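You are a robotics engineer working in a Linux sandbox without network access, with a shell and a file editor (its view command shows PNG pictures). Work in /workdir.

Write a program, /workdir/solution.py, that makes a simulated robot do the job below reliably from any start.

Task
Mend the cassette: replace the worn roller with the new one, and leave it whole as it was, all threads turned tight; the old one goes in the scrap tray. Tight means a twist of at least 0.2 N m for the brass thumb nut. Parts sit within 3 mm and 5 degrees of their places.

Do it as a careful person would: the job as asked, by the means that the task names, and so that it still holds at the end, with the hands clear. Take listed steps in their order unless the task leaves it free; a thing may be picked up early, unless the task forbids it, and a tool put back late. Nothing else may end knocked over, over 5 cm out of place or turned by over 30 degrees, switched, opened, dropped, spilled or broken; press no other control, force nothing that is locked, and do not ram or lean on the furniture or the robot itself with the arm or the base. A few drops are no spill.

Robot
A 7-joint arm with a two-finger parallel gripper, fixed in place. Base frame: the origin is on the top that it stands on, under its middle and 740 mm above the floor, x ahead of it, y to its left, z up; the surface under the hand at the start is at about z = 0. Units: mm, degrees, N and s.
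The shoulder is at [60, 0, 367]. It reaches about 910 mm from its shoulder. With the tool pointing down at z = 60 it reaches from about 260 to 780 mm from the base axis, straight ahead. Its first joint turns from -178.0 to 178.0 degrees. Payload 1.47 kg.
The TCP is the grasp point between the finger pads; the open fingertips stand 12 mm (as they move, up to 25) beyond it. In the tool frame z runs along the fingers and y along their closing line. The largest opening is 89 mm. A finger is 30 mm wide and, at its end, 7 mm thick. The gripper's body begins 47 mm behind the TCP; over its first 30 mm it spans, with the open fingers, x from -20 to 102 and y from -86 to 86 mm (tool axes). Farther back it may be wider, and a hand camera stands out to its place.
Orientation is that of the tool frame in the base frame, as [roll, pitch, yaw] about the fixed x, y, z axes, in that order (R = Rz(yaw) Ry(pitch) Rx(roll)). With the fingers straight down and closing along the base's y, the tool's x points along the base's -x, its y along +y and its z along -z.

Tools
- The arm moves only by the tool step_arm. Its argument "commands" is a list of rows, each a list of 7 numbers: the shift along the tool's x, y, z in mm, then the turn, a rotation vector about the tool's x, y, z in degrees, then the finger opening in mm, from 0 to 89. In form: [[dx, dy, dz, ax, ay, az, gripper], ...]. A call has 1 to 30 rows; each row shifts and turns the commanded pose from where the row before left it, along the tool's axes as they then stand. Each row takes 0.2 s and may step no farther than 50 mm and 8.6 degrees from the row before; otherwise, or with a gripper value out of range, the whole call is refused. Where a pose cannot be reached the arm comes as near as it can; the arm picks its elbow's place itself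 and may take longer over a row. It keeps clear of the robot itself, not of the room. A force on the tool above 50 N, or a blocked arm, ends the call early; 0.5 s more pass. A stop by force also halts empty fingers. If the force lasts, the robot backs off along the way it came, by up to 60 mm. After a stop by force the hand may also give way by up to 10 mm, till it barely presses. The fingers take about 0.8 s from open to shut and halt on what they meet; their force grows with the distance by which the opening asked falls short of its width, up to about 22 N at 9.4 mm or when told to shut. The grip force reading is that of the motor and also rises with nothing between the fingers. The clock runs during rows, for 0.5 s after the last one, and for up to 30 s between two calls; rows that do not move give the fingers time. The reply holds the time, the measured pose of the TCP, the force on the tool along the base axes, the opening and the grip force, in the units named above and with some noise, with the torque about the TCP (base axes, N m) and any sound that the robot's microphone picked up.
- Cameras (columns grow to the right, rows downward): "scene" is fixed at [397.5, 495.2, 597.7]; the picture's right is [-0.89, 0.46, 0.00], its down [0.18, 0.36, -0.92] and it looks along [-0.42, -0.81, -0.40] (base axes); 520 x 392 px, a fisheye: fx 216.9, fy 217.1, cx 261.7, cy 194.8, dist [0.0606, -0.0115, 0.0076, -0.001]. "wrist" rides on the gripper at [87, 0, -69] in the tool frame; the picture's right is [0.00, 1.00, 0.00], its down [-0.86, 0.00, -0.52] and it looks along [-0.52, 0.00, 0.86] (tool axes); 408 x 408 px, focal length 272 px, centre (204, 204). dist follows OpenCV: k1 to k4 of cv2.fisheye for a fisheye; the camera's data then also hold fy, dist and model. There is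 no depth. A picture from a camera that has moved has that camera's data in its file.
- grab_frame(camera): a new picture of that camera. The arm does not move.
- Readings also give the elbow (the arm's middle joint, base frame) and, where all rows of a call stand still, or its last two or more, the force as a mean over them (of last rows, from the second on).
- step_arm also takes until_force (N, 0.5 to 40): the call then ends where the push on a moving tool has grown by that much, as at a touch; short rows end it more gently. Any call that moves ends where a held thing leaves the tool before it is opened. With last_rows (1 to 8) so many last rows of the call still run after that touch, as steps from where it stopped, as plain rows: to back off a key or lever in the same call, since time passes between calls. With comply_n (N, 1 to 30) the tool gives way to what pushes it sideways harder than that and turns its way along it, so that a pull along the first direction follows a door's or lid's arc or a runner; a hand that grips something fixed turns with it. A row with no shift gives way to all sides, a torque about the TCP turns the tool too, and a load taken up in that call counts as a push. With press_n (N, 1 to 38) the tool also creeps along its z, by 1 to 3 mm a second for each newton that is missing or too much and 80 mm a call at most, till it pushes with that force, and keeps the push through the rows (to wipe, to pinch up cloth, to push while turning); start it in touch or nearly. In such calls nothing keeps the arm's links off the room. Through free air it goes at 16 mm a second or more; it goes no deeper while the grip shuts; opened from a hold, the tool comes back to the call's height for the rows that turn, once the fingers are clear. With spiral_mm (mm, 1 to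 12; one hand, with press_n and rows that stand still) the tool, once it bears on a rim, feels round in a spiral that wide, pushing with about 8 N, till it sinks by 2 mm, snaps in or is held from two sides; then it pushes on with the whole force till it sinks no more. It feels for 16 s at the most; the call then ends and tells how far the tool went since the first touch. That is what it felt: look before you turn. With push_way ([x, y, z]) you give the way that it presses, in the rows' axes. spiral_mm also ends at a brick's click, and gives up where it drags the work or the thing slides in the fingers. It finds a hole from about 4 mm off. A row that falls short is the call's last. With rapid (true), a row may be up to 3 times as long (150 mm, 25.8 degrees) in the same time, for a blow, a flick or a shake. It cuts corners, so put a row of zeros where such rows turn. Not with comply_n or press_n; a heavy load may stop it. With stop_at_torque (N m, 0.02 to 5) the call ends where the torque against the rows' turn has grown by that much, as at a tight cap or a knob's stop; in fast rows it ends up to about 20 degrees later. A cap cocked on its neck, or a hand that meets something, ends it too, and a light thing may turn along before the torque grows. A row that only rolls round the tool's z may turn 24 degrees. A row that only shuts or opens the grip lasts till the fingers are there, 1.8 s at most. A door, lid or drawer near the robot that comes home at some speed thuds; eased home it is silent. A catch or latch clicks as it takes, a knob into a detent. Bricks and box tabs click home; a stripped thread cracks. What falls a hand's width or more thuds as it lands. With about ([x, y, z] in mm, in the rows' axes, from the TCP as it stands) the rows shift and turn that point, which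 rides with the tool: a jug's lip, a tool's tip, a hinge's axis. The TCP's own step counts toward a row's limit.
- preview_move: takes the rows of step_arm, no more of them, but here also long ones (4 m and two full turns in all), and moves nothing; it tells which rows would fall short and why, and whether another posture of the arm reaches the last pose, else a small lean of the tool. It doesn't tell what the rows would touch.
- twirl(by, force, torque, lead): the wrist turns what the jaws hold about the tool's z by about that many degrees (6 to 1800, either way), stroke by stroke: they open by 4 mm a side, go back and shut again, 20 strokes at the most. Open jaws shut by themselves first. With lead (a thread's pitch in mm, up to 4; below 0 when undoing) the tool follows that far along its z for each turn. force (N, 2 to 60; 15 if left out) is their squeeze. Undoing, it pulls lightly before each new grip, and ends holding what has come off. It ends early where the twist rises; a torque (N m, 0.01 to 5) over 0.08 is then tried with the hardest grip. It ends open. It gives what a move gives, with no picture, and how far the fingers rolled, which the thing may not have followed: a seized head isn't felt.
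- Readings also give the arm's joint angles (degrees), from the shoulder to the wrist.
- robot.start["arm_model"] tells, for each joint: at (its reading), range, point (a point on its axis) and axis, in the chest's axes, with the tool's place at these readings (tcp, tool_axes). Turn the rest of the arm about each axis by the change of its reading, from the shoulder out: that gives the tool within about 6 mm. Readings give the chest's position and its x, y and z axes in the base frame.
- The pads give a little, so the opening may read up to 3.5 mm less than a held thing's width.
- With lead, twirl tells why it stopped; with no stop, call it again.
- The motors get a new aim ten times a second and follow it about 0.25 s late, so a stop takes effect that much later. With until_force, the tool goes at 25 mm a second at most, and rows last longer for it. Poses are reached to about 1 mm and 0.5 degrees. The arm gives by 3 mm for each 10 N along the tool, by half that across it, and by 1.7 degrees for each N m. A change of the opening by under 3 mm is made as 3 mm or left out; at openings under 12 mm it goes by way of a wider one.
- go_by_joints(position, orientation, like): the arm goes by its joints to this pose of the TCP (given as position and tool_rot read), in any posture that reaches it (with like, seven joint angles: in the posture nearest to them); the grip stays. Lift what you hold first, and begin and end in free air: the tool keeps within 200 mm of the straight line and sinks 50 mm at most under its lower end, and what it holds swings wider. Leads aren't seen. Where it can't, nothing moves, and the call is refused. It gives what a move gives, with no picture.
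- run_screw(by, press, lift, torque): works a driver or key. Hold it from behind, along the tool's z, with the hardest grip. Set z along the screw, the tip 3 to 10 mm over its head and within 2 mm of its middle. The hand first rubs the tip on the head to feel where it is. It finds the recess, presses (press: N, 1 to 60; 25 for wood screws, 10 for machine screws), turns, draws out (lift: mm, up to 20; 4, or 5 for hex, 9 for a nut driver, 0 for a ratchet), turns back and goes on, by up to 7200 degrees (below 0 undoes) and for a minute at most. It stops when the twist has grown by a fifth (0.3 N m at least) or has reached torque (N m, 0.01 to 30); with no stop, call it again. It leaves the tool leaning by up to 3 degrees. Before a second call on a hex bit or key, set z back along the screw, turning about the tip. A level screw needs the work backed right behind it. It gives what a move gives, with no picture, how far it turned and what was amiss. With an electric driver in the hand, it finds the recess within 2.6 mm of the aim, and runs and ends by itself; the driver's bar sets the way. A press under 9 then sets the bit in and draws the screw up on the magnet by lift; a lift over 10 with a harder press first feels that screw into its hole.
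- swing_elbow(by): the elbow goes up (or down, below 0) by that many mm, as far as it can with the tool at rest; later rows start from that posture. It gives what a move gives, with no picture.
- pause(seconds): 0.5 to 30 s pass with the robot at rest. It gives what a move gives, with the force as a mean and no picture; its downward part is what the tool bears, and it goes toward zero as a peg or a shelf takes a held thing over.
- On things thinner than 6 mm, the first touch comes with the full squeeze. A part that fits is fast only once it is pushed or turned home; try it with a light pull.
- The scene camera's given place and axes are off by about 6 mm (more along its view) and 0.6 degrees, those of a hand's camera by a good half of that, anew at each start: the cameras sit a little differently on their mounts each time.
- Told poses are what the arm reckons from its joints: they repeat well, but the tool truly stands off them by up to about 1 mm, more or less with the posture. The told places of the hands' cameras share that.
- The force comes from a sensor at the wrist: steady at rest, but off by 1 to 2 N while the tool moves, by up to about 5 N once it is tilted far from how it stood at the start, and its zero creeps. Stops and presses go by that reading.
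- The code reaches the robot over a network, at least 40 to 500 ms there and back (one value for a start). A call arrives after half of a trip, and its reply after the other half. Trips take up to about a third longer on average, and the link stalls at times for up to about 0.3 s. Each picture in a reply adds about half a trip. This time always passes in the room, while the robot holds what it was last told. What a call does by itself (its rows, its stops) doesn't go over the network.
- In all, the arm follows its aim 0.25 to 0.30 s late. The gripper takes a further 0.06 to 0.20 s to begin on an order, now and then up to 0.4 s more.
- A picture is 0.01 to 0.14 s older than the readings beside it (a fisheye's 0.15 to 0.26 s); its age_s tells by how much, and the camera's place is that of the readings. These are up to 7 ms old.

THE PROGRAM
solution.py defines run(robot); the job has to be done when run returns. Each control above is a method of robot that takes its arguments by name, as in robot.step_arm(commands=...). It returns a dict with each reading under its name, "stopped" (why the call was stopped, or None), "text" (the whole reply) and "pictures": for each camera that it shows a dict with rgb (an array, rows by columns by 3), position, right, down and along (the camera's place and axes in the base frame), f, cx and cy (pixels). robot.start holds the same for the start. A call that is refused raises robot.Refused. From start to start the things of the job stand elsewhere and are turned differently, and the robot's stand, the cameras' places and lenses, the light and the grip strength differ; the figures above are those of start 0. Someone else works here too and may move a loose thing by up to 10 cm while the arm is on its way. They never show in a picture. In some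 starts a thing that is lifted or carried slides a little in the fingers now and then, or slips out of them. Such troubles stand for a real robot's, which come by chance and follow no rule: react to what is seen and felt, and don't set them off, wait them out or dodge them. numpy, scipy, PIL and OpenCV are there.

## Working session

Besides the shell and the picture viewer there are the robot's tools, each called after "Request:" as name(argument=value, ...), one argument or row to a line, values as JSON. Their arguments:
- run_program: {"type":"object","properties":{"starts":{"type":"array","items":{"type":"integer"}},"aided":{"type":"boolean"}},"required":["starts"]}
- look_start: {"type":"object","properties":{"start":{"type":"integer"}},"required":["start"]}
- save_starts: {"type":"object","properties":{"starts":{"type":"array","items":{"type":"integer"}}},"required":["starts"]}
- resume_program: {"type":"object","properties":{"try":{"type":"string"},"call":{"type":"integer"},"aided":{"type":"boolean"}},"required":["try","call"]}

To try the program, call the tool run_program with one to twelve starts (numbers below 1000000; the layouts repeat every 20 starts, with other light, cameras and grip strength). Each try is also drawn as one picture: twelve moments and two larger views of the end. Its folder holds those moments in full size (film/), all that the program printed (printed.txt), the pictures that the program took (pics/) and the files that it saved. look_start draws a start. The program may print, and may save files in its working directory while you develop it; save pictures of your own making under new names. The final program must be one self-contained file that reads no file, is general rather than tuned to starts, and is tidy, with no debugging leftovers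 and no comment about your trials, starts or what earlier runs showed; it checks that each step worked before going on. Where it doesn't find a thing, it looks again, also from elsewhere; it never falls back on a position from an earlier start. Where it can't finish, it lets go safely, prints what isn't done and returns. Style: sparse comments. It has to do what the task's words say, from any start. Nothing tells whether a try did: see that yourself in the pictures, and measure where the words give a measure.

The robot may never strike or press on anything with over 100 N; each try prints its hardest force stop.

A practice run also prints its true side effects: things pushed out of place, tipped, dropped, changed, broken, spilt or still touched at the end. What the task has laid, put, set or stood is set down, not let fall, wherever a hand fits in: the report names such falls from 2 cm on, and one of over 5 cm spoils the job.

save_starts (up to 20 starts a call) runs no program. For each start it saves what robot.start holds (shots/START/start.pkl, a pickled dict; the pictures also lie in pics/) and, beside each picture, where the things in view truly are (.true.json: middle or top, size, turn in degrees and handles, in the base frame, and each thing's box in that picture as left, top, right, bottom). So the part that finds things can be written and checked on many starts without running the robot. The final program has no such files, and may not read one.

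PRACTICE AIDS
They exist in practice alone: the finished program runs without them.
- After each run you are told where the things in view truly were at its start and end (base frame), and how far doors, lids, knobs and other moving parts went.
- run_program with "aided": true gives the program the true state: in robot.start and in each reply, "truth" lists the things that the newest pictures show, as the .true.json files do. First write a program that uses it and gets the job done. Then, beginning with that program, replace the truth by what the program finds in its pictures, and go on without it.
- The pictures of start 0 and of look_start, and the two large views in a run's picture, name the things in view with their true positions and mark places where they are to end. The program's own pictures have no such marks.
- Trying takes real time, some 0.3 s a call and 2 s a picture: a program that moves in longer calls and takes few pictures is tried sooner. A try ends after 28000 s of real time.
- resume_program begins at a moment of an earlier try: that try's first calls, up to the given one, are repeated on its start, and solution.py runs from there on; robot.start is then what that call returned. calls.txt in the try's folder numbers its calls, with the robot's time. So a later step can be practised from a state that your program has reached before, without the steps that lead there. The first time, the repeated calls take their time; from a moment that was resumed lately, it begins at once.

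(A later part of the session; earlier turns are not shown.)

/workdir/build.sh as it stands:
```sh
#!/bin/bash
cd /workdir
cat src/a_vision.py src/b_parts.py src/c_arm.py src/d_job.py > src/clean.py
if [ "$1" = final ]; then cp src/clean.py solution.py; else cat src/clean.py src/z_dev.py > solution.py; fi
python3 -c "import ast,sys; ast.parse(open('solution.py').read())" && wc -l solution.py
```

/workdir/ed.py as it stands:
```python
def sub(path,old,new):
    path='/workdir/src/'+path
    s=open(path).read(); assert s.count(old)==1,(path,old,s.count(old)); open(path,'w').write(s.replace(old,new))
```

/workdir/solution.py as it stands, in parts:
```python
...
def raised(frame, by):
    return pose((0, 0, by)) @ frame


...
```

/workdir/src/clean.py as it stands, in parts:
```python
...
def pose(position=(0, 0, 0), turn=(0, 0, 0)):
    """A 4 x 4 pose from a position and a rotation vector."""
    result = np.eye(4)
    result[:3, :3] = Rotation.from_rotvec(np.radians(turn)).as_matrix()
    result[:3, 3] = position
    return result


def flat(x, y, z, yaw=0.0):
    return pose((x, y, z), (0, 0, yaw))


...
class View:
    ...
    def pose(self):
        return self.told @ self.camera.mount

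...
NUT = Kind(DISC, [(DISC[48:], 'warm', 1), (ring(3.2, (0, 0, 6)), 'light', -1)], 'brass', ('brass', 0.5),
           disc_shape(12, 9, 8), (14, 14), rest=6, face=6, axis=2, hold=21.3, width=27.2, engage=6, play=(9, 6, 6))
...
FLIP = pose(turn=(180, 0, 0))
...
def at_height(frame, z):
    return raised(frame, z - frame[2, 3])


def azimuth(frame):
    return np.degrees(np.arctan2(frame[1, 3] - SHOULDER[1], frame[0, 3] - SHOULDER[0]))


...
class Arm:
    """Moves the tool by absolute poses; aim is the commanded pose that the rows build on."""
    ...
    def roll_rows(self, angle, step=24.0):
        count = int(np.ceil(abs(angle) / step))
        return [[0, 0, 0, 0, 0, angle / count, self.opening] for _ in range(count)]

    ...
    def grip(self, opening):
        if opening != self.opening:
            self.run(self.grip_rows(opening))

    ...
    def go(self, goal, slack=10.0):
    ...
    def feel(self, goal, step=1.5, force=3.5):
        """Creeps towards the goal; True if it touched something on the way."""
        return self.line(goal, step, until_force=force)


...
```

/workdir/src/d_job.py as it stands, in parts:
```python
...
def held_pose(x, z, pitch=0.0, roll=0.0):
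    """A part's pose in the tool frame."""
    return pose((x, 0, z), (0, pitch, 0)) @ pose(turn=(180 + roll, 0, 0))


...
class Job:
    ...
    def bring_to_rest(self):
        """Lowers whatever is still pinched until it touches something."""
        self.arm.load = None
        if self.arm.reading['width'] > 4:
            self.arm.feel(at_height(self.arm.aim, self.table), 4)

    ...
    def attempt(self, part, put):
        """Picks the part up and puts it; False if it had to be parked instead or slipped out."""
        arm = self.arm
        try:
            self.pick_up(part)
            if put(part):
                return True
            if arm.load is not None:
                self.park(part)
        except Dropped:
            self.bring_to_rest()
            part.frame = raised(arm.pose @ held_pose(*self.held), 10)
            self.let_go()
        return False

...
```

Request:
run_program(
  starts=[300,301,302,303,304,305,306,307,308,309],
)

```text
start 300: the program ran to its end; ended at 716 s after 372 calls; force stops 0; side effects: none; picture: runs/034_start300/film.png
truly, at the start (base frame, mm): roller middle [608.0, 212.0, 44.0], turned -135.0 degrees; roller middle [552.0, 155.0, 44.0], turned -135.0 degrees; roller middle [497.0, -184.0, 27.0], turned -41.0 degrees; roller middle [410.0, 14.0, 44.0], turned -135.0 degrees; keeper bar middle [487.0, 136.0, 54.0], turned -135.0 degrees; keeper bar middle [532.0, 90.0, 54.0], turned -135.0 degrees; brass thumb nut middle [487.0, 136.0, 64.0], turned -135.0 degrees; brass thumb nut middle [532.0, 90.0, 64.0], turned -135.0 degrees; worn roller middle [467.0, 71.0, 44.0], turned -135.0 degrees; scrap tray top [707.0, 339.0, 4.0], turned -135.0 degrees; scrap tray middle [707.0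, 339.0, 20.0], turned -135.0 degrees; leaflet middle [755.0, -5.0, 133.0], turned -140.0 degrees; roller stand middle [276.0, -64.0, 20.0], turned -135.0 degrees
truly, at the end (base frame, mm): roller middle [608.0, 212.0, 44.0], turned -135.0 degrees; roller middle [552.0, 155.0, 44.0], turned -135.0 degrees; roller middle [467.0, 71.0, 44.0], turned -135.0 degrees; roller middle [410.0, 14.0, 44.0], turned -135.0 degrees; keeper bar middle [486.0, 135.0, 54.0], turned -135.0 degrees; keeper bar middle [532.0, 90.0, 54.0], turned -135.0 degrees; brass thumb nut middle [487.0, 136.0, 64.0], turned -22.0 degrees; brass thumb nut middle [532.0, 90.0, 64.0], turned -60.0 degrees; worn roller middle [708.0, 338.0, 31.0], turned -135.0 degrees; scrap tray top [707.0, 339.0, 4.0], turned -135.0 degrees; leaflet middle [755.0, -5.0, 133.0], turned -140.0 degrees; scrap tray middle [707.0, 339.0, 20.0], turned -135.0 degrees; roller stand middle [276.0, -64.0, 20.0], turned -135.0 degrees
Done. Twists: 0.32 and 0.29 N m.

start 301: the program ran to its end; ended at 727 s after 392 calls; force stops 0; side effects: none; picture: runs/034_start301/film.png
truly, at the start (base frame, mm): roller middle [280.0, 580.0, 44.0], turned -90.0 degrees; roller middle [280.0, 500.0, 44.0], turned -90.0 degrees; roller middle [338.0, 153.0, 27.0], turned 135.0 degrees; roller middle [280.0, 300.0, 44.0], turned -90.0 degrees; keeper bar middle [248.0, 440.0, 54.0], turned -90.0 degrees; keeper bar middle [312.0, 440.0, 54.0], turned -90.0 degrees; brass thumb nut middle [248.0, 440.0, 64.0], turned -90.0 degrees; brass thumb nut middle [312.0, 440.0, 64.0], turned -90.0 degrees; worn roller middle [280.0, 380.0, 44.0], turned -90.0 degrees; scrap tray top [260.0, 740.0, 4.0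], turned -90.0 degrees; roller stand middle [240.0, 150.0, 20.0], turned -90.0 degrees; leaflet middle [529.0, 459.0, 133.0], turned -81.0 degrees
truly, at the end (base frame, mm): roller middle [280.0, 580.0, 44.0], turned -90.0 degrees; roller middle [280.0, 500.0, 44.0], turned -90.0 degrees; roller middle [281.0, 380.0, 44.0], turned 90.0 degrees; roller middle [280.0, 300.0, 44.0], turned -90.0 degrees; keeper bar middle [248.0, 441.0, 54.0], turned -90.0 degrees; keeper bar middle [312.0, 440.0, 54.0], turned -90.0 degrees; brass thumb nut middle [248.0, 440.0, 64.0], turned 4.0 degrees; brass thumb nut middle [312.0, 440.0, 64.0], turned -2.0 degrees; worn roller middle [261.0, 738.0, 31.0], turned -91.0 degrees; scrap tray top [260.0, 741.0, 4.0], turned -90.0 degrees; leaflet middle [529.0, 459.0, 133.0], turned -81.0 degrees; scrap tray middle [260.0, 741.0, 20.0], turned -90.0 degrees; roller stand middle [240.0, 150.0, 20.0], turned -90.0 degrees
Done. Twists: 0.30 and 0.29 N m.

start 302: the program ran to its end; ended at 739 s after 356 calls; force stops 0; side effects: none; picture: runs/034_start302/film.png
truly, at the start (base frame, mm): roller middle [537.0, 283.0, 44.0], turned -135.0 degrees; roller middle [481.0, 226.0, 44.0], turned -135.0 degrees; roller middle [417.0, -76.0, 27.0], turned 37.0 degrees; roller middle [339.0, 85.0, 44.0], turned -135.0 degrees; keeper bar middle [416.0, 206.0, 54.0], turned -135.0 degrees; keeper bar middle [461.0, 161.0, 54.0], turned -135.0 degrees; brass thumb nut middle [416.0, 206.0, 64.0], turned -135.0 degrees; brass thumb nut middle [461.0, 161.0, 64.0], turned -135.0 degrees; worn roller middle [396.0, 141.0, 44.0], turned -135.0 degrees; scrap tray top [636.0, 410.0, 4.0], turned -135.0 degrees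; leaflet middle [652.0, 30.0, 133.0], turned -131.0 degrees; roller stand middle [205.0, 7.0, 20.0], turned -135.0 degrees
truly, at the end (base frame, mm): roller middle [537.0, 283.0, 44.0], turned -135.0 degrees; roller middle [481.0, 226.0, 44.0], turned -135.0 degrees; roller middle [396.0, 141.0, 44.0], turned 45.0 degrees; roller middle [339.0, 85.0, 44.0], turned -135.0 degrees; keeper bar middle [417.0, 207.0, 54.0], turned -135.0 degrees; keeper bar middle [462.0, 161.0, 54.0], turned -135.0 degrees; brass thumb nut middle [416.0, 206.0, 64.0], turned -105.0 degrees; brass thumb nut middle [461.0, 161.0, 64.0], turned -50.0 degrees; worn roller middle [634.0, 408.0, 31.0], turned -135.0 degrees; scrap tray top [637.0, 410.0, 4.0], turned -135.0 degrees; leaflet middle [653.0, 29.0, 133.0], turned -131.0 degrees; scrap tray middle [637.0, 410.0, 20.0], turned -135.0 degrees; roller stand middle [205.0, 7.0, 20.0], turned -135.0 degrees
Done. Twists: 0.30 and 0.31 N m.

start 303: the program ran to its end; ended at 781 s after 444 calls; force stops 0; side effects: none; picture: runs/034_start303/film.png
truly, at the start (base frame, mm): roller middle [608.0, 212.0, 44.0], turned -135.0 degrees; roller middle [552.0, 155.0, 44.0], turned -135.0 degrees; roller middle [332.0, -127.0, 27.0], turned 174.0 degrees; roller middle [410.0, 14.0, 44.0], turned -135.0 degrees; keeper bar middle [487.0, 136.0, 54.0], turned -135.0 degrees; keeper bar middle [532.0, 90.0, 54.0], turned -135.0 degrees; brass thumb nut middle [487.0, 136.0, 64.0], turned -135.0 degrees; brass thumb nut middle [532.0, 90.0, 64.0], turned -135.0 degrees; worn roller middle [467.0, 71.0, 44.0], turned -135.0 degrees; scrap tray top [707.0, 339.0, 4.0], turned -135.0 degrees; leaflet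 middle [623.0, -110.0, 133.0], turned -133.0 degrees; roller stand middle [276.0, -64.0, 20.0], turned -135.0 degrees
truly, at the end (base frame, mm): roller middle [608.0, 212.0, 44.0], turned -135.0 degrees; roller middle [552.0, 155.0, 44.0], turned -135.0 degrees; roller middle [467.0, 71.0, 44.0], turned -135.0 degrees; roller middle [410.0, 14.0, 44.0], turned -135.0 degrees; keeper bar middle [487.0, 136.0, 54.0], turned -135.0 degrees; keeper bar middle [532.0, 91.0, 54.0], turned -135.0 degrees; brass thumb nut middle [487.0, 136.0, 64.0], turned -29.0 degrees; brass thumb nut middle [532.0, 90.0, 64.0], turned -40.0 degrees; worn roller middle [709.0, 339.0, 31.0], turned -135.0 degrees; scrap tray top [707.0, 339.0, 4.0], turned -135.0 degrees; scrap tray middle [707.0, 339.0, 20.0], turned -135.0 degrees; leaflet middle [623.0, -110.0, 133.0], turned -133.0 degrees; roller stand middle [276.0, -64.0, 20.0], turned -135.0 degrees
Done. Twists: 0.31 and 0.26 N m.

start 304: the program ran to its end; ended at 758 s after 365 calls; force stops 0; side effects: none; picture: runs/034_start304/film.png
truly, at the start (base frame, mm): roller middle [330.0, 530.0, 44.0], turned -90.0 degrees; roller middle [330.0, 450.0, 44.0], turned -90.0 degrees; roller middle [431.0, 200.0, 27.0], turned 72.0 degrees; roller middle [330.0, 250.0, 44.0], turned -90.0 degrees; keeper bar middle [298.0, 390.0, 54.0], turned -90.0 degrees; keeper bar middle [362.0, 390.0, 54.0], turned -90.0 degrees; brass thumb nut middle [298.0, 390.0, 64.0], turned -90.0 degrees; brass thumb nut middle [362.0, 390.0, 64.0], turned -90.0 degrees; worn roller middle [330.0, 330.0, 44.0], turned -90.0 degrees; scrap tray top [310.0, 690.0, 4.0], turned -90.0 degrees; scrap tray middle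 [310.0, 690.0, 20.0], turned -90.0 degrees
truly, at the end (base frame, mm): roller middle [330.0, 530.0, 44.0], turned -90.0 degrees; roller middle [330.0, 450.0, 44.0], turned -90.0 degrees; roller middle [331.0, 330.0, 44.0], turned -90.0 degrees; roller middle [330.0, 250.0, 44.0], turned -90.0 degrees; keeper bar middle [297.0, 391.0, 54.0], turned -90.0 degrees; keeper bar middle [362.0, 391.0, 54.0], turned -90.0 degrees; brass thumb nut middle [298.0, 390.0, 64.0], turned 38.0 degrees; brass thumb nut middle [362.0, 390.0, 64.0], turned 15.0 degrees; worn roller middle [308.0, 692.0, 31.0], turned -90.0 degrees; scrap tray top [310.0, 691.0, 4.0], turned -90.0 degrees; leaflet middle [605.0, 406.0, 133.0], turned -85.0 degrees; scrap tray middle [310.0, 691.0, 20.0], turned -90.0 degrees; roller stand middle [290.0, 100.0, 20.0], turned -90.0 degrees
Done. Twists: 0.30 and 0.33 N m.

start 305: the program ran to its end; ended at 707 s after 340 calls; force stops 0; side effects: none; picture: runs/034_start305/film.png
truly, at the start (base frame, mm): roller middle [280.0, 480.0, 44.0], turned -90.0 degrees; roller middle [280.0, 400.0, 44.0], turned -90.0 degrees; roller middle [380.0, 356.0, 27.0], turned 173.0 degrees; roller middle [280.0, 200.0, 44.0], turned -90.0 degrees; keeper bar middle [248.0, 340.0, 54.0], turned -90.0 degrees; keeper bar middle [312.0, 340.0, 54.0], turned -90.0 degrees; brass thumb nut middle [248.0, 340.0, 64.0], turned -90.0 degrees; brass thumb nut middle [312.0, 340.0, 64.0], turned -90.0 degrees; worn roller middle [280.0, 280.0, 44.0], turned -90.0 degrees; scrap tray top [260.0, 640.0, 4.0], turned -90.0 degrees; roller stand middle [240.0, 50.0, 20.0], turned -90.0 degrees; leaflet middle [580.0, 364.0, 133.0], turned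 -88.0 degrees
truly, at the end (base frame, mm): roller middle [280.0, 480.0, 44.0], turned -90.0 degrees; roller middle [280.0, 400.0, 44.0], turned -90.0 degrees; roller middle [279.0, 280.0, 44.0], turned 90.0 degrees; roller middle [280.0, 200.0, 44.0], turned -90.0 degrees; keeper bar middle [247.0, 341.0, 54.0], turned -90.0 degrees; keeper bar middle [312.0, 340.0, 54.0], turned -90.0 degrees; brass thumb nut middle [248.0, 340.0, 64.0], turned -41.0 degrees; brass thumb nut middle [312.0, 340.0, 64.0], turned 10.0 degrees; worn roller middle [256.0, 638.0, 31.0], turned -90.0 degrees; scrap tray middle [260.0, 640.0, 20.0], turned -90.0 degrees; leaflet middle [580.0, 364.0, 133.0], turned -88.0 degrees; roller stand middle [240.0, 50.0, 20.0], turned -90.0 degrees
Done. Twists: 0.34 and 0.29 N m.

start 306: the program ran to its end; ended at 707 s after 376 calls; force stops 0; side effects: none; picture: runs/034_start306/film.png
truly, at the start (base frame, mm): roller middle [220.0, 330.0, 44.0], turned 0.0 degrees; roller middle [300.0, 330.0, 44.0], turned 0.0 degrees; roller middle [546.0, 444.0, 27.0], turned -134.0 degrees; roller middle [500.0, 330.0, 44.0], turned 0.0 degrees; keeper bar middle [360.0, 298.0, 54.0], turned 0.0 degrees; keeper bar middle [360.0, 362.0, 54.0], turned 0.0 degrees; brass thumb nut middle [360.0, 298.0, 64.0], turned 0.0 degrees; brass thumb nut middle [360.0, 362.0, 64.0], turned 0.0 degrees; worn roller middle [420.0, 330.0, 44.0], turned 0.0 degrees; scrap tray top [60.0, 310.0, 4.0], turned 0.0 degrees; leaflet middle [240.0, 555.0, 133.0], turned 17.0 degrees; scrap tray middle [60.0, 310.0, 20.0], turned 0.0 degrees
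truly, at the end (base frame, mm): roller middle [220.0, 330.0, 44.0], turned 0.0 degrees; roller middle [300.0, 330.0, 44.0], turned 0.0 degrees; roller middle [420.0, 330.0, 44.0], turned 0.0 degrees; roller middle [500.0, 330.0, 44.0], turned 0.0 degrees; keeper bar middle [361.0, 298.0, 54.0], turned 0.0 degrees; keeper bar middle [361.0, 362.0, 54.0], turned 0.0 degrees; brass thumb nut middle [360.0, 298.0, 64.0], turned -141.0 degrees; brass thumb nut middle [360.0, 362.0, 64.0], turned -121.0 degrees; worn roller middle [59.0, 309.0, 31.0], turned -90.0 degrees; scrap tray top [60.0, 310.0, 4.0], turned 0.0 degrees; roller stand middle [650.0, 290.0, 20.0], turned 0.0 degrees; leaflet middle [240.0, 555.0, 133.0], turned 17.0 degrees; scrap tray middle [60.0, 310.0, 20.0], turned 0.0 degrees
Done. Twists: 0.29 and 0.32 N m.

start 307: the program ran to its end; ended at 707 s after 353 calls; force stops 0; side effects: none; picture: runs/034_start307/film.png
truly, at the start (base frame, mm): roller middle [280.0, 480.0, 44.0], turned -90.0 degrees; roller middle [280.0, 400.0, 44.0], turned -90.0 degrees; roller middle [127.0, 476.0, 27.0], turned 22.0 degrees; roller middle [280.0, 200.0, 44.0], turned -90.0 degrees; keeper bar middle [248.0, 340.0, 54.0], turned -90.0 degrees; keeper bar middle [312.0, 340.0, 54.0], turned -90.0 degrees; brass thumb nut middle [248.0, 340.0, 64.0], turned -90.0 degrees; brass thumb nut middle [312.0, 340.0, 64.0], turned -90.0 degrees; worn roller middle [280.0, 280.0, 44.0], turned -90.0 degrees; scrap tray top [260.0, 640.0, 4.0], turned -90.0 degrees; roller stand middle [240.0, 50.0, 20.0], turned -90.0 degrees; leaflet middle [563.0, 382.0, 133.0], turned -85.0 degrees
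truly, at the end (base frame, mm): roller middle [280.0, 480.0, 44.0], turned -90.0 degrees; roller middle [280.0, 400.0, 44.0], turned -90.0 degrees; roller middle [280.0, 280.0, 44.0], turned -90.0 degrees; roller middle [280.0, 200.0, 44.0], turned -90.0 degrees; keeper bar middle [248.0, 340.0, 54.0], turned -90.0 degrees; keeper bar middle [312.0, 341.0, 54.0], turned -90.0 degrees; brass thumb nut middle [248.0, 340.0, 64.0], turned -32.0 degrees; brass thumb nut middle [312.0, 340.0, 64.0], turned -66.0 degrees; worn roller middle [257.0, 639.0, 31.0], turned -90.0 degrees; scrap tray middle [260.0, 640.0, 20.0], turned -90.0 degrees; leaflet middle [563.0, 382.0, 133.0], turned -85.0 degrees; roller stand middle [240.0, 50.0, 20.0], turned -90.0 degrees
Done. Twists: 0.33 and 0.31 N m.

start 308: the program ran to its end; ended at 723 s after 348 calls; force stops 0; side effects: none; picture: runs/034_start308/film.png
truly, at the start (base frame, mm): roller middle [280.0, 480.0, 44.0], turned -90.0 degrees; roller middle [280.0, 400.0, 44.0], turned -90.0 degrees; roller middle [427.0, 33.0, 27.0], turned -2.0 degrees; roller middle [280.0, 200.0, 44.0], turned -90.0 degrees; keeper bar middle [248.0, 340.0, 54.0], turned -90.0 degrees; keeper bar middle [312.0, 340.0, 54.0], turned -90.0 degrees; brass thumb nut middle [248.0, 340.0, 64.0], turned -90.0 degrees; brass thumb nut middle [312.0, 340.0, 64.0], turned -90.0 degrees; worn roller middle [280.0, 280.0, 44.0], turned -90.0 degrees; scrap tray top [260.0, 640.0, 4.0], turned -90.0 degrees; leaflet middle [498.0, 420.0, 133.0], turned -84.0 degrees; roller stand middle [240.0, 50.0, 20.0], turned -90.0 degrees
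truly, at the end (base frame, mm): roller middle [280.0, 480.0, 44.0], turned -90.0 degrees; roller middle [280.0, 400.0, 44.0], turned -90.0 degrees; roller middle [279.0, 280.0, 44.0], turned 90.0 degrees; keeper bar middle [248.0, 341.0, 54.0], turned -90.0 degrees; keeper bar middle [312.0, 341.0, 54.0], turned -90.0 degrees; brass thumb nut middle [248.0, 340.0, 64.0], turned -50.0 degrees; brass thumb nut middle [312.0, 340.0, 64.0], turned 45.0 degrees; worn roller middle [260.0, 640.0, 31.0], turned -180.0 degrees; scrap tray top [260.0, 640.0, 4.0], turned -90.0 degrees; leaflet middle [498.0, 420.0, 133.0], turned -84.0 degrees; scrap tray middle [260.0, 640.0, 20.0], turned -90.0 degrees; roller stand middle [240.0, 50.0, 20.0], turned -90.0 degrees
Done. Twists: 0.32 and 0.37 N m.

start 309: the program ran to its end; ended at 719 s after 350 calls; force stops 0; side effects: none; picture: runs/034_start309/film.png
truly, at the start (base frame, mm): roller middle [530.0, 170.0, 44.0], turned 180.0 degrees; roller middle [450.0, 170.0, 44.0], turned 180.0 degrees; roller middle [190.0, 458.0, 27.0], turned 111.0 degrees; roller middle [250.0, 170.0, 44.0], turned 180.0 degrees; keeper bar middle [390.0, 202.0, 54.0], turned -180.0 degrees; keeper bar middle [390.0, 138.0, 54.0], turned -180.0 degrees; brass thumb nut middle [390.0, 202.0, 64.0], turned -180.0 degrees; brass thumb nut middle [390.0, 138.0, 64.0], turned -180.0 degrees; worn roller middle [330.0, 170.0, 44.0], turned 180.0 degrees; scrap tray top [690.0, 190.0, 4.0], turned 180.0 degrees; roller stand middle [100.0, 210.0, 20.0], turned 180.0 degrees
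truly, at the end (base frame, mm): roller middle [530.0, 170.0, 44.0], turned 180.0 degrees; roller middle [450.0, 170.0, 44.0], turned 180.0 degrees; roller middle [330.0, 169.0, 44.0], turned 180.0 degrees; roller middle [250.0, 170.0, 44.0], turned 180.0 degrees; keeper bar middle [390.0, 202.0, 54.0], turned -180.0 degrees; keeper bar middle [391.0, 138.0, 54.0], turned 180.0 degrees; brass thumb nut middle [390.0, 202.0, 64.0], turned -125.0 degrees; brass thumb nut middle [390.0, 138.0, 64.0], turned -74.0 degrees; worn roller middle [687.0, 188.0, 31.0], turned -179.0 degrees; scrap tray top [690.0, 190.0, 4.0], turned 180.0 degrees; leaflet middle [520.0, -81.0, 133.0], turned 170.0 degrees; scrap tray middle [690.0, 190.0, 20.0], turned 180.0 degrees; roller stand middle [100.0, 210.0, 20.0], turned 180.0 degrees
Done. Twists: 0.30 and 0.31 N m.
```

View /workdir/runs/034_start308/film.png

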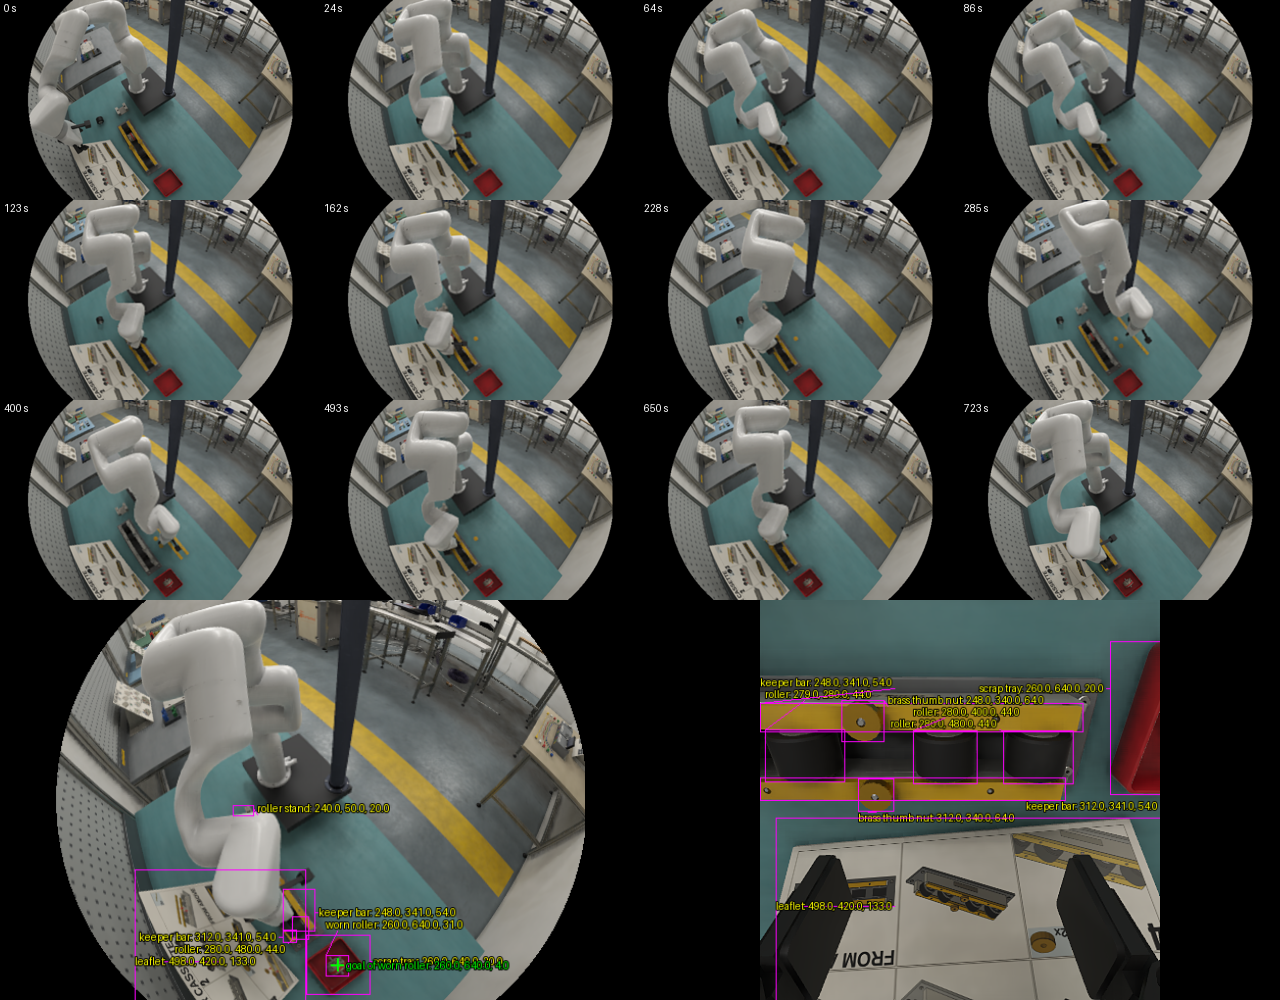

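```bash
cd /workdir && sed -n '1,3p;60,63p' runs/034_start303/calls.txt | cut -c1-260; for d in runs/034_*; do echo "$d left:$(grep -c 'left the tool' $d/calls.txt) thud:$(grep -c thud $d/calls.txt) crack:$(grep -c crack $d/calls.txt) pics:$(ls $d/pics/*.png | wc -l)"; done; grep -l crack runs/*/log.txt | head; cat src/x_exp4.py; tail -3 runs/034_start303/calls.txt | cut -c1-200
```

```text
1 1.2 s step_arm
2 2.2 s step_arm
3 2.3 s grab_frame
60 95.5 s step_arm
61 99.1 s step_arm
62 100.5 s step_arm
63 101.3 s step_arm
runs/034_start300 left:0 thud:0 crack:0 pics:45
runs/034_start301 left:0 thud:0 crack:0 pics:47
runs/034_start302 left:0 thud:0 crack:0 pics:44
runs/034_start303 left:0 thud:0 crack:0 pics:54
runs/034_start304 left:0 thud:0 crack:0 pics:45
runs/034_start305 left:0 thud:0 crack:0 pics:42
runs/034_start306 left:0 thud:0 crack:0 pics:43
runs/034_start307 left:0 thud:0 crack:0 pics:43
runs/034_start308 left:0 thud:0 crack:0 pics:42
runs/034_start309 left:0 thud:0 crack:0 pics:42
def _run(robot):
    job = Job(robot); job.look_over(); arm = job.arm
    for opening, u, v, turn in [(32.5,0,0,90),(32.5,1.5,0,90),(32.5,3,0,90),(32.5,4.5,0,90),(32.5,-1.5,0,90),(32.5,-3,0,90),(32.5,-4.5,0,90),(36,0,0,90),(39,0,0,90),(32.5,0,5,90),(32.5,0,0,-90),(0,12,0,90),(0,18,0,90),(0,12,0,0),(0,18,0,0)]:
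        tool = job.cassette @ flat(u, v, 33, turn) @ FLIP
        arm.grip(opening); job.travel(at_height(tool, 122))
        hit = arm.feel(raised(tool, 12), 5, 5) or arm.feel(tool, 2, 5)
        print(opening, u, v, turn, hit, job.local(arm.pose).round(1), arm.force, arm.reading['width'])
        job.rise()
442 780.5 s step_arm
443 780.5 s grab_frame
444 781.4 s step_arm
```

```bash
cd /workdir && python3 - <<'E'
import glob,cv2,numpy as np
P=sorted(glob.glob('runs/034_start308/pics/*wrist.png'))[-2:]
cv2.imwrite('tmp/m.png',np.hstack([cv2.imread(p) for p in P]))
E
cp solution.py old/solution_034.py
cat src/clean.py > solution.py; cat >> solution.py <<'E'


def run(robot):
    arm = Arm(robot)
    for x, y in ((487, 136), (532, 90)):
        arm.grip(38)
        tool = flat(x, y, 64 + NUT.hold, azimuth(pose((x, y, 0)))) @ FLIP
        arm.go(at_height(tool, 130))
        arm.feel(tool, 2, 6)
        zero = arm.reading['moment'][2]
        arm.grip(0)
        seen = []
        for _ in range(24):
            arm.run(arm.roll_rows(-2))
            seen.append(round(zero - arm.reading['moment'][2], 2))
        print('undo', arm.reading['width'], seen)
        arm.grip(38)
        arm.go(at_height(arm.aim, 130))
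E
```

```text
(no output)
```

View /workdir/tmp/m.png

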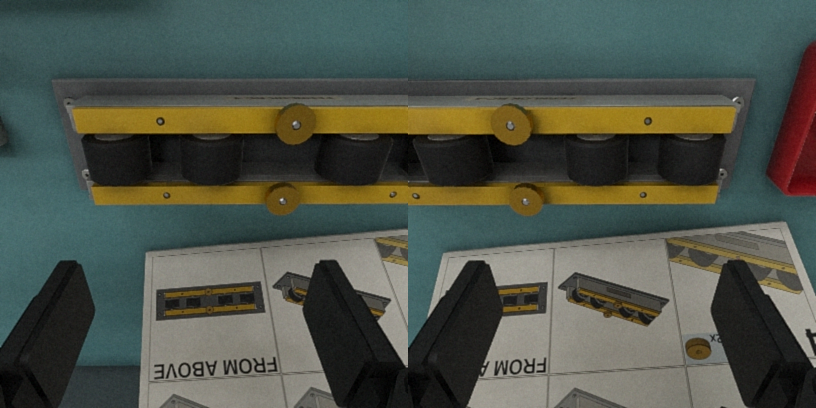

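Request:
resume_program(
  try="034_start303",
  call=444,
  aided=true,
)

```text
start 303: the program ran to its end; ended at 845 s after 59 calls; force stops 0; side effects: none; picture: runs/035_start303/film.png
truly, at the start (base frame, mm): roller middle [608.0, 212.0, 44.0], turned -135.0 degrees; roller middle [552.0, 155.0, 44.0], turned -135.0 degrees; roller middle [332.0, -127.0, 27.0], turned 174.0 degrees; roller middle [410.0, 14.0, 44.0], turned -135.0 degrees; keeper bar middle [487.0, 136.0, 54.0], turned -135.0 degrees; keeper bar middle [532.0, 90.0, 54.0], turned -135.0 degrees; brass thumb nut middle [487.0, 136.0, 64.0], turned -135.0 degrees; brass thumb nut middle [532.0, 90.0, 64.0], turned -135.0 degrees; worn roller middle [467.0, 71.0, 44.0], turned -135.0 degrees; scrap tray top [707.0, 339.0, 4.0], turned -135.0 degrees; leaflet middle [623.0, -110.0, 133.0], turned -133.0 degrees; roller stand middle [276.0, -64.0, 20.0], turned -135.0 degrees
truly, at the end (base frame, mm): roller middle [608.0, 212.0, 44.0], turned -135.0 degrees; roller middle [552.0, 155.0, 44.0], turned -135.0 degrees; roller middle [467.0, 71.0, 44.0], turned -135.0 degrees; roller middle [410.0, 14.0, 44.0], turned -135.0 degrees; keeper bar middle [487.0, 136.0, 54.0], turned -135.0 degrees; keeper bar middle [532.0, 91.0, 54.0], turned -135.0 degrees; brass thumb nut middle [487.0, 136.0, 64.0], turned 18.0 degrees; brass thumb nut middle [532.0, 90.0, 64.0], turned -18.0 degrees; worn roller middle [709.0, 339.0, 31.0], turned -135.0 degrees; scrap tray top [707.0, 339.0, 4.0], turned -135.0 degrees; leaflet middle [623.0, -110.0, 133.0], turned -133.0 degrees; roller stand middle [276.0, -64.0, 20.0], turned -135.0 degrees; scrap tray middle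 [707.0, 339.0, 20.0], turned -135.0 degrees
undo 26.9 [0.24, 0.24, 0.12, 0.07, 0.08, 0.09, 0.02, 0.03, 0.02, 0.01, 0.03, 0.02, -0.01, -0.01, 0.02, 0.03, 0.02, 0.03, 0.03, 0.02, 0.02, 0.03, 0.02, 0.03]
undo 26.9 [0.25, 0.22, 0.19, 0.1, 0.15, 0.12, 0.06, 0.07, 0.05, 0.0, 0.0, 0.08, 0.19, 0.22, 0.18, 0.14, 0.08, 0.04, 0.02, 0.02, 0.02, 0.03, 0.03, 0.0]
```

```bash
cd /workdir && python3 - <<'E'
from ed import sub
sub('d_job.py','''        except Dropped:
            self.bring_to_rest()
            part.frame = raised(arm.pose @ held_pose(*self.held), 10)
''','''        except Dropped:
            print('The %s slipped out of the fingers.' % part.name)
            self.bring_to_rest()
            part.frame = raised(arm.pose @ held_pose(*self.held), 10)
''')
E
./build.sh final && diff solution.py old/solution_034.py; tail -14 solution.py
```

```text
1576 solution.py
1398d1397
<             print('The %s slipped out of the fingers.' % part.name)
        arm.line(within_reach(at_height(arm.aim, max(arm.aim[2, 3], NEAR_Z))), 25)


def run(robot):
    job = Job(robot)
    steps = job.steps()
    try:
        while steps:
            steps[0][1]()
            steps.pop(0)
        print('Done. Twists: %.2f and %.2f N m.' % tuple(job.twists.values()))
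    except (Failed, robot.Refused) as error:
        print('Stopped: %s. Not done: %s.' % (error, '; '.join(name for name, _ in steps)))
    job.withdraw()
```

Request:
run_program(
  starts=[310,311,312,313,314,315,316,317,318,319],
)

```text
start 310: the program ran to its end; ended at 749 s after 368 calls; force stops 0; side effects: none; picture: runs/036_start310/film.png
truly, at the start (base frame, mm): roller middle [220.0, 330.0, 44.0], turned 0.0 degrees; roller middle [300.0, 330.0, 44.0], turned 0.0 degrees; roller middle [658.0, 433.0, 27.0], turned 95.0 degrees; roller middle [500.0, 330.0, 44.0], turned 0.0 degrees; keeper bar middle [360.0, 298.0, 54.0], turned 0.0 degrees; keeper bar middle [360.0, 362.0, 54.0], turned 0.0 degrees; brass thumb nut middle [360.0, 298.0, 64.0], turned 0.0 degrees; brass thumb nut middle [360.0, 362.0, 64.0], turned 0.0 degrees; worn roller middle [420.0, 330.0, 44.0], turned 0.0 degrees; leaflet middle [405.0, 574.0, 133.0], turned 9.0 degrees; scrap tray middle [60.0, 310.0, 20.0], turned 0.0 degrees
truly, at the end (base frame, mm): roller middle [220.0, 330.0, 44.0], turned 0.0 degrees; roller middle [300.0, 330.0, 44.0], turned 0.0 degrees; roller middle [420.0, 329.0, 44.0], turned 0.0 degrees; roller middle [500.0, 330.0, 44.0], turned 0.0 degrees; keeper bar middle [361.0, 297.0, 54.0], turned 0.0 degrees; keeper bar middle [360.0, 361.0, 54.0], turned 0.0 degrees; brass thumb nut middle [360.0, 298.0, 64.0], turned -122.0 degrees; brass thumb nut middle [360.0, 362.0, 64.0], turned -116.0 degrees; worn roller middle [58.0, 309.0, 31.0], turned -180.0 degrees; scrap tray top [60.0, 310.0, 4.0], turned 0.0 degrees; leaflet middle [405.0, 574.0, 133.0], turned 9.0 degrees; roller stand middle [650.0, 290.0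, 20.0], turned 0.0 degrees; scrap tray middle [60.0, 310.0, 20.0], turned 0.0 degrees
Done. Twists: 0.32 and 0.34 N m.

start 311: the program ran to its end; ended at 796 s after 404 calls; force stops 0; side effects: none; picture: runs/036_start311/film.png
truly, at the start (base frame, mm): roller middle [270.0, 330.0, 44.0], turned 0.0 degrees; roller middle [350.0, 330.0, 44.0], turned 0.0 degrees; roller middle [739.0, 108.0, 27.0], turned -36.0 degrees; roller middle [550.0, 330.0, 44.0], turned 0.0 degrees; keeper bar middle [410.0, 298.0, 54.0], turned 0.0 degrees; keeper bar middle [410.0, 362.0, 54.0], turned 0.0 degrees; brass thumb nut middle [410.0, 298.0, 64.0], turned 0.0 degrees; brass thumb nut middle [410.0, 362.0, 64.0], turned 0.0 degrees; worn roller middle [470.0, 330.0, 44.0], turned 0.0 degrees; scrap tray top [110.0, 310.0, 4.0], turned 0.0 degrees; roller stand middle [700.0, 290.0, 20.0], turned 0.0 degrees
truly, at the end (base frame, mm): roller middle [270.0, 330.0, 44.0], turned 0.0 degrees; roller middle [350.0, 330.0, 44.0], turned 0.0 degrees; roller middle [470.0, 330.0, 44.0], turned 0.0 degrees; roller middle [550.0, 330.0, 44.0], turned 0.0 degrees; keeper bar middle [411.0, 298.0, 54.0], turned 0.0 degrees; keeper bar middle [411.0, 362.0, 54.0], turned 0.0 degrees; brass thumb nut middle [410.0, 298.0, 64.0], turned -108.0 degrees; brass thumb nut middle [410.0, 362.0, 64.0], turned 125.0 degrees; worn roller middle [108.0, 309.0, 31.0], turned 180.0 degrees; scrap tray top [110.0, 310.0, 4.0], turned 0.0 degrees; leaflet middle [451.0, 568.0, 133.0], turned -11.0 degrees; roller stand middle [700.0, 290.0, 20.0], turned 0.0 degrees; scrap tray middle [110.0, 310.0, 20.0], turned 0.0 degrees
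Done. Twists: 0.29 and 0.28 N m.

start 312: the program ran to its end; ended at 724 s after 366 calls; force stops 0; side effects: none; picture: runs/036_start312/film.png
truly, at the start (base frame, mm): roller middle [330.0, 330.0, 44.0], turned -90.0 degrees; roller middle [330.0, 250.0, 44.0], turned -90.0 degrees; roller middle [280.0, -207.0, 27.0], turned 51.0 degrees; roller middle [330.0, 50.0, 44.0], turned -90.0 degrees; keeper bar middle [298.0, 190.0, 54.0], turned -90.0 degrees; keeper bar middle [362.0, 190.0, 54.0], turned -90.0 degrees; brass thumb nut middle [298.0, 190.0, 64.0], turned -90.0 degrees; brass thumb nut middle [362.0, 190.0, 64.0], turned -90.0 degrees; worn roller middle [330.0, 130.0, 44.0], turned -90.0 degrees; scrap tray top [310.0, 490.0, 4.0], turned -90.0 degrees; roller stand middle [290.0, -100.0, 20.0], turned -90.0 degrees; leaflet middle [581.0, 186.0, 133.0], turned -79.0 degrees
truly, at the end (base frame, mm): roller middle [330.0, 330.0, 44.0], turned -90.0 degrees; roller middle [330.0, 250.0, 44.0], turned -90.0 degrees; roller middle [330.0, 130.0, 44.0], turned -90.0 degrees; roller middle [330.0, 50.0, 44.0], turned -90.0 degrees; keeper bar middle [298.0, 190.0, 54.0], turned -90.0 degrees; keeper bar middle [362.0, 190.0, 54.0], turned -90.0 degrees; brass thumb nut middle [298.0, 190.0, 64.0], turned -22.0 degrees; brass thumb nut middle [362.0, 190.0, 64.0], turned 55.0 degrees; worn roller middle [308.0, 490.0, 31.0], turned -90.0 degrees; scrap tray top [310.0, 490.0, 4.0], turned -90.0 degrees; leaflet middle [581.0, 186.0, 133.0], turned -79.0 degrees; scrap tray middle [310.0, 490.0, 20.0], turned -90.0 degrees; roller stand middle [290.0, -100.0, 20.0], turned -90.0 degrees
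Done. Twists: 0.32 and 0.35 N m.

start 313: the program ran to its end; ended at 700 s after 370 calls; force stops 0; side effects: none; picture: runs/036_start313/film.png
truly, at the start (base frame, mm): roller middle [270.0, 330.0, 44.0], turned 0.0 degrees; roller middle [350.0, 330.0, 44.0], turned 0.0 degrees; roller middle [510.0, 146.0, 27.0], turned -145.0 degrees; roller middle [550.0, 330.0, 44.0], turned 0.0 degrees; keeper bar middle [410.0, 298.0, 54.0], turned 0.0 degrees; keeper bar middle [410.0, 362.0, 54.0], turned 0.0 degrees; brass thumb nut middle [410.0, 298.0, 64.0], turned 0.0 degrees; brass thumb nut middle [410.0, 362.0, 64.0], turned 0.0 degrees; worn roller middle [470.0, 330.0, 44.0], turned 0.0 degrees; scrap tray top [110.0, 310.0, 4.0], turned 0.0 degrees; scrap tray middle [110.0, 310.0, 20.0], turned 0.0 degrees; leaflet middle [479.0, 583.0, 133.0], turned 1.0 degrees
truly, at the end (base frame, mm): roller middle [270.0, 330.0, 44.0], turned 0.0 degrees; roller middle [350.0, 330.0, 44.0], turned 0.0 degrees; roller middle [471.0, 330.0, 44.0], turned 180.0 degrees; roller middle [550.0, 330.0, 44.0], turned 0.0 degrees; keeper bar middle [411.0, 298.0, 54.0], turned 0.0 degrees; keeper bar middle [411.0, 362.0, 54.0], turned 0.0 degrees; brass thumb nut middle [410.0, 298.0, 64.0], turned -122.0 degrees; brass thumb nut middle [410.0, 362.0, 64.0], turned -135.0 degrees; worn roller middle [112.0, 310.0, 31.0], turned 0.0 degrees; scrap tray top [110.0, 310.0, 4.0], turned 0.0 degrees; leaflet middle [479.0, 583.0, 133.0], turned 1.0 degrees; roller stand middle [700.0, 290.0, 20.0], turned 0.0 degrees; scrap tray middle [110.0, 310.0, 20.0], turned 0.0 degrees
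Done. Twists: 0.30 and 0.31 N m.

start 314: the program ran to its end; ended at 702 s after 378 calls; force stops 0; side effects: none; picture: runs/036_start314/film.png
truly, at the start (base frame, mm): roller middle [270.0, 280.0, 44.0], turned 0.0 degrees; roller middle [350.0, 280.0, 44.0], turned 0.0 degrees; roller middle [518.0, 381.0, 27.0], turned -147.0 degrees; roller middle [550.0, 280.0, 44.0], turned 0.0 degrees; keeper bar middle [410.0, 248.0, 54.0], turned 0.0 degrees; keeper bar middle [410.0, 312.0, 54.0], turned 0.0 degrees; brass thumb nut middle [410.0, 248.0, 64.0], turned 0.0 degrees; brass thumb nut middle [410.0, 312.0, 64.0], turned 0.0 degrees; worn roller middle [470.0, 280.0, 44.0], turned 0.0 degrees; scrap tray top [110.0, 260.0, 4.0], turned 0.0 degrees; leaflet middle [443.0, 574.0, 133.0], turned 0.0 degrees; scrap tray middle [110.0, 260.0, 20.0], turned 0.0 degrees
truly, at the end (base frame, mm): roller middle [270.0, 280.0, 44.0], turned 0.0 degrees; roller middle [350.0, 280.0, 44.0], turned 0.0 degrees; roller middle [470.0, 279.0, 44.0], turned 0.0 degrees; roller middle [550.0, 280.0, 44.0], turned 0.0 degrees; keeper bar middle [411.0, 248.0, 54.0], turned 0.0 degrees; keeper bar middle [411.0, 312.0, 54.0], turned 0.0 degrees; brass thumb nut middle [410.0, 248.0, 64.0], turned -88.0 degrees; brass thumb nut middle [410.0, 312.0, 64.0], turned -133.0 degrees; worn roller middle [112.0, 259.0, 31.0], turned 0.0 degrees; scrap tray top [110.0, 260.0, 4.0], turned 0.0 degrees; roller stand middle [700.0, 240.0, 20.0], turned 0.0 degrees; leaflet middle [443.0, 574.0, 133.0], turned 0.0 degrees; scrap tray middle [110.0, 260.0, 20.0], turned 0.0 degrees
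Done. Twists: 0.31 and 0.31 N m.

start 315: the program ran to its end; ended at 839 s after 361 calls; force stops 0; side effects: none; picture: runs/036_start315/film.png
truly, at the start (base frame, mm): roller middle [320.0, 280.0, 44.0], turned 0.0 degrees; roller middle [400.0, 280.0, 44.0], turned 0.0 degrees; roller middle [716.0, 366.0, 27.0], turned 7.0 degrees; roller middle [600.0, 280.0, 44.0], turned 0.0 degrees; keeper bar middle [460.0, 248.0, 54.0], turned 0.0 degrees; keeper bar middle [460.0, 312.0, 54.0], turned 0.0 degrees; brass thumb nut middle [460.0, 248.0, 64.0], turned 0.0 degrees; brass thumb nut middle [460.0, 312.0, 64.0], turned 0.0 degrees; worn roller middle [520.0, 280.0, 44.0], turned 0.0 degrees; scrap tray top [160.0, 260.0, 4.0], turned 0.0 degrees; scrap tray middle [160.0, 260.0, 20.0], turned 0.0 degrees
truly, at the end (base frame, mm): roller middle [320.0, 280.0, 44.0], turned 0.0 degrees; roller middle [400.0, 280.0, 44.0], turned 0.0 degrees; roller middle [521.0, 280.0, 44.0], turned -180.0 degrees; roller middle [600.0, 280.0, 44.0], turned 0.0 degrees; keeper bar middle [460.0, 248.0, 54.0], turned 0.0 degrees; keeper bar middle [461.0, 312.0, 54.0], turned 0.0 degrees; brass thumb nut middle [460.0, 248.0, 64.0], turned -96.0 degrees; brass thumb nut middle [460.0, 312.0, 64.0], turned -126.0 degrees; worn roller middle [161.0, 259.0, 31.0], turned 0.0 degrees; scrap tray top [160.0, 260.0, 4.0], turned 0.0 degrees; leaflet middle [575.0, 537.0, 133.0], turned 7.0 degrees; roller stand middle [750.0, 240.0, 20.0], turned 0.0 degrees; scrap tray middle [160.0, 260.0, 20.0], turned 0.0 degrees
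Done. Twists: 0.33 and 0.31 N m.

start 316: the program ran to its end; ended at 732 s after 354 calls; force stops 0; side effects: none; picture: runs/036_start316/film.png
truly, at the start (base frame, mm): roller middle [630.0, 70.0, 44.0], turned 180.0 degrees; roller middle [550.0, 70.0, 44.0], turned 180.0 degrees; roller middle [323.0, 166.0, 27.0], turned -23.0 degrees; roller middle [350.0, 70.0, 44.0], turned 180.0 degrees; keeper bar middle [490.0, 102.0, 54.0], turned -180.0 degrees; keeper bar middle [490.0, 38.0, 54.0], turned -180.0 degrees; brass thumb nut middle [490.0, 102.0, 64.0], turned -180.0 degrees; brass thumb nut middle [490.0, 38.0, 64.0], turned -180.0 degrees; worn roller middle [430.0, 70.0, 44.0], turned 180.0 degrees; scrap tray top [790.0, 90.0, 4.0], turned 180.0 degrees
truly, at the end (base frame, mm): roller middle [630.0, 70.0, 44.0], turned 180.0 degrees; roller middle [550.0, 70.0, 44.0], turned 180.0 degrees; roller middle [430.0, 70.0, 44.0], turned 0.0 degrees; roller middle [350.0, 70.0, 44.0], turned 180.0 degrees; keeper bar middle [490.0, 102.0, 54.0], turned 180.0 degrees; keeper bar middle [490.0, 38.0, 54.0], turned 180.0 degrees; brass thumb nut middle [490.0, 102.0, 64.0], turned -110.0 degrees; brass thumb nut middle [490.0, 38.0, 64.0], turned -30.0 degrees; worn roller middle [791.0, 90.0, 31.0], turned 180.0 degrees; scrap tray top [790.0, 90.0, 4.0], turned -180.0 degrees; leaflet middle [617.0, -123.0, 133.0], turned 179.0 degrees; scrap tray middle [790.0, 90.0, 20.0], turned -180.0 degrees; roller stand middle [200.0, 110.0, 20.0], turned 180.0 degrees
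Done. Twists: 0.37 and 0.31 N m.

start 317: the program ran to its end; ended at 726 s after 370 calls; force stops 0; side effects: none; picture: runs/036_start317/film.png
truly, at the start (base frame, mm): roller middle [389.0, 78.0, 44.0], turned -45.0 degrees; roller middle [445.0, 21.0, 44.0], turned -45.0 degrees; roller middle [735.0, -187.0, 27.0], turned -52.0 degrees; roller middle [587.0, -120.0, 44.0], turned -45.0 degrees; keeper bar middle [465.0, -44.0, 54.0], turned -45.0 degrees; keeper bar middle [511.0, 1.0, 54.0], turned -45.0 degrees; brass thumb nut middle [465.0, -44.0, 64.0], turned -45.0 degrees; brass thumb nut middle [511.0, 1.0, 64.0], turned -45.0 degrees; worn roller middle [530.0, -64.0, 44.0], turned -45.0 degrees; scrap tray top [262.0, 177.0, 4.0], turned -45.0 degrees; roller stand middle [665.0, -255.0, 20.0], turned -45.0 degrees
truly, at the end (base frame, mm): roller middle [389.0, 78.0, 44.0], turned -45.0 degrees; roller middle [445.0, 21.0, 44.0], turned -45.0 degrees; roller middle [530.0, -63.0, 44.0], turned -45.0 degrees; roller middle [587.0, -120.0, 44.0], turned -45.0 degrees; keeper bar middle [465.0, -44.0, 54.0], turned -45.0 degrees; keeper bar middle [510.0, 2.0, 54.0], turned -45.0 degrees; brass thumb nut middle [465.0, -44.0, 64.0], turned -153.0 degrees; brass thumb nut middle [511.0, 1.0, 64.0], turned -160.0 degrees; worn roller middle [261.0, 173.0, 31.0], turned -45.0 degrees; scrap tray top [262.0, 177.0, 4.0], turned -45.0 degrees; leaflet middle [695.0, 143.0, 133.0], turned -45.0 degrees; scrap tray middle [262.0, 177.0, 20.0], turned -45.0 degrees; roller stand middle [665.0, -255.0, 20.0], turned -45.0 degrees
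Done. Twists: 0.35 and 0.29 N m.

start 318: the program ran to its end; ended at 730 s after 360 calls; force stops 0; side effects: none; picture: runs/036_start318/film.png
truly, at the start (base frame, mm): roller middle [220.0, 280.0, 44.0], turned 0.0 degrees; roller middle [300.0, 280.0, 44.0], turned 0.0 degrees; roller middle [716.0, 113.0, 27.0], turned -158.0 degrees; roller middle [500.0, 280.0, 44.0], turned 0.0 degrees; keeper bar middle [360.0, 248.0, 54.0], turned 0.0 degrees; keeper bar middle [360.0, 312.0, 54.0], turned 0.0 degrees; brass thumb nut middle [360.0, 248.0, 64.0], turned 0.0 degrees; brass thumb nut middle [360.0, 312.0, 64.0], turned 0.0 degrees; worn roller middle [420.0, 280.0, 44.0], turned 0.0 degrees; scrap tray top [60.0, 260.0, 4.0], turned 0.0 degrees; roller stand middle [650.0, 240.0, 20.0], turned 0.0 degrees
truly, at the end (base frame, mm): roller middle [220.0, 280.0, 44.0], turned 0.0 degrees; roller middle [300.0, 280.0, 44.0], turned 0.0 degrees; roller middle [421.0, 279.0, 44.0], turned -180.0 degrees; roller middle [500.0, 280.0, 44.0], turned 0.0 degrees; keeper bar middle [361.0, 248.0, 54.0], turned 0.0 degrees; keeper bar middle [361.0, 312.0, 54.0], turned 0.0 degrees; brass thumb nut middle [360.0, 248.0, 64.0], turned -108.0 degrees; brass thumb nut middle [360.0, 312.0, 64.0], turned -143.0 degrees; worn roller middle [58.0, 260.0, 31.0], turned -180.0 degrees; scrap tray top [60.0, 260.0, 4.0], turned 0.0 degrees; roller stand middle [650.0, 240.0, 20.0], turned 0.0 degrees; leaflet middle [241.0, 493.0, 133.0], turned -8.0 degrees; scrap tray middle [60.0, 260.0, 20.0], turned 0.0 degrees
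Done. Twists: 0.35 and 0.32 N m.

start 319: the program ran to its end; ended at 853 s after 365 calls; force stops 0; side effects: none; picture: runs/036_start319/film.png
truly, at the start (base frame, mm): roller middle [230.0, -270.0, 44.0], turned -90.0 degrees; roller middle [230.0, -350.0, 44.0], turned -90.0 degrees; roller middle [11.0, -494.0, 27.0], turned -145.0 degrees; roller middle [230.0, -550.0, 44.0], turned -90.0 degrees; keeper bar middle [198.0, -410.0, 54.0], turned -90.0 degrees; keeper bar middle [262.0, -410.0, 54.0], turned -90.0 degrees; brass thumb nut middle [198.0, -410.0, 64.0], turned -90.0 degrees; brass thumb nut middle [262.0, -410.0, 64.0], turned -90.0 degrees; worn roller middle [230.0, -470.0, 44.0], turned -90.0 degrees; scrap tray top [210.0, -110.0, 4.0], turned -90.0 degrees
truly, at the end (base frame, mm): roller middle [230.0, -270.0, 44.0], turned -90.0 degrees; roller middle [230.0, -350.0, 44.0], turned -90.0 degrees; roller middle [230.0, -470.0, 44.0], turned -90.0 degrees; roller middle [230.0, -550.0, 44.0], turned -90.0 degrees; keeper bar middle [198.0, -410.0, 54.0], turned -90.0 degrees; keeper bar middle [262.0, -411.0, 54.0], turned -90.0 degrees; brass thumb nut middle [198.0, -410.0, 64.0], turned 161.0 degrees; brass thumb nut middle [262.0, -410.0, 64.0], turned 148.0 degrees; worn roller middle [208.0, -113.0, 31.0], turned -90.0 degrees; scrap tray top [210.0, -110.0, 4.0], turned -90.0 degrees; leaflet middle [499.0, -323.0, 133.0], turned -84.0 degrees; scrap tray middle [210.0, -110.0, 20.0], turned -90.0 degrees; roller stand middle [190.0, -700.0, 20.0], turned -90.0 degrees
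Done. Twists: 0.31 and 0.31 N m.
```

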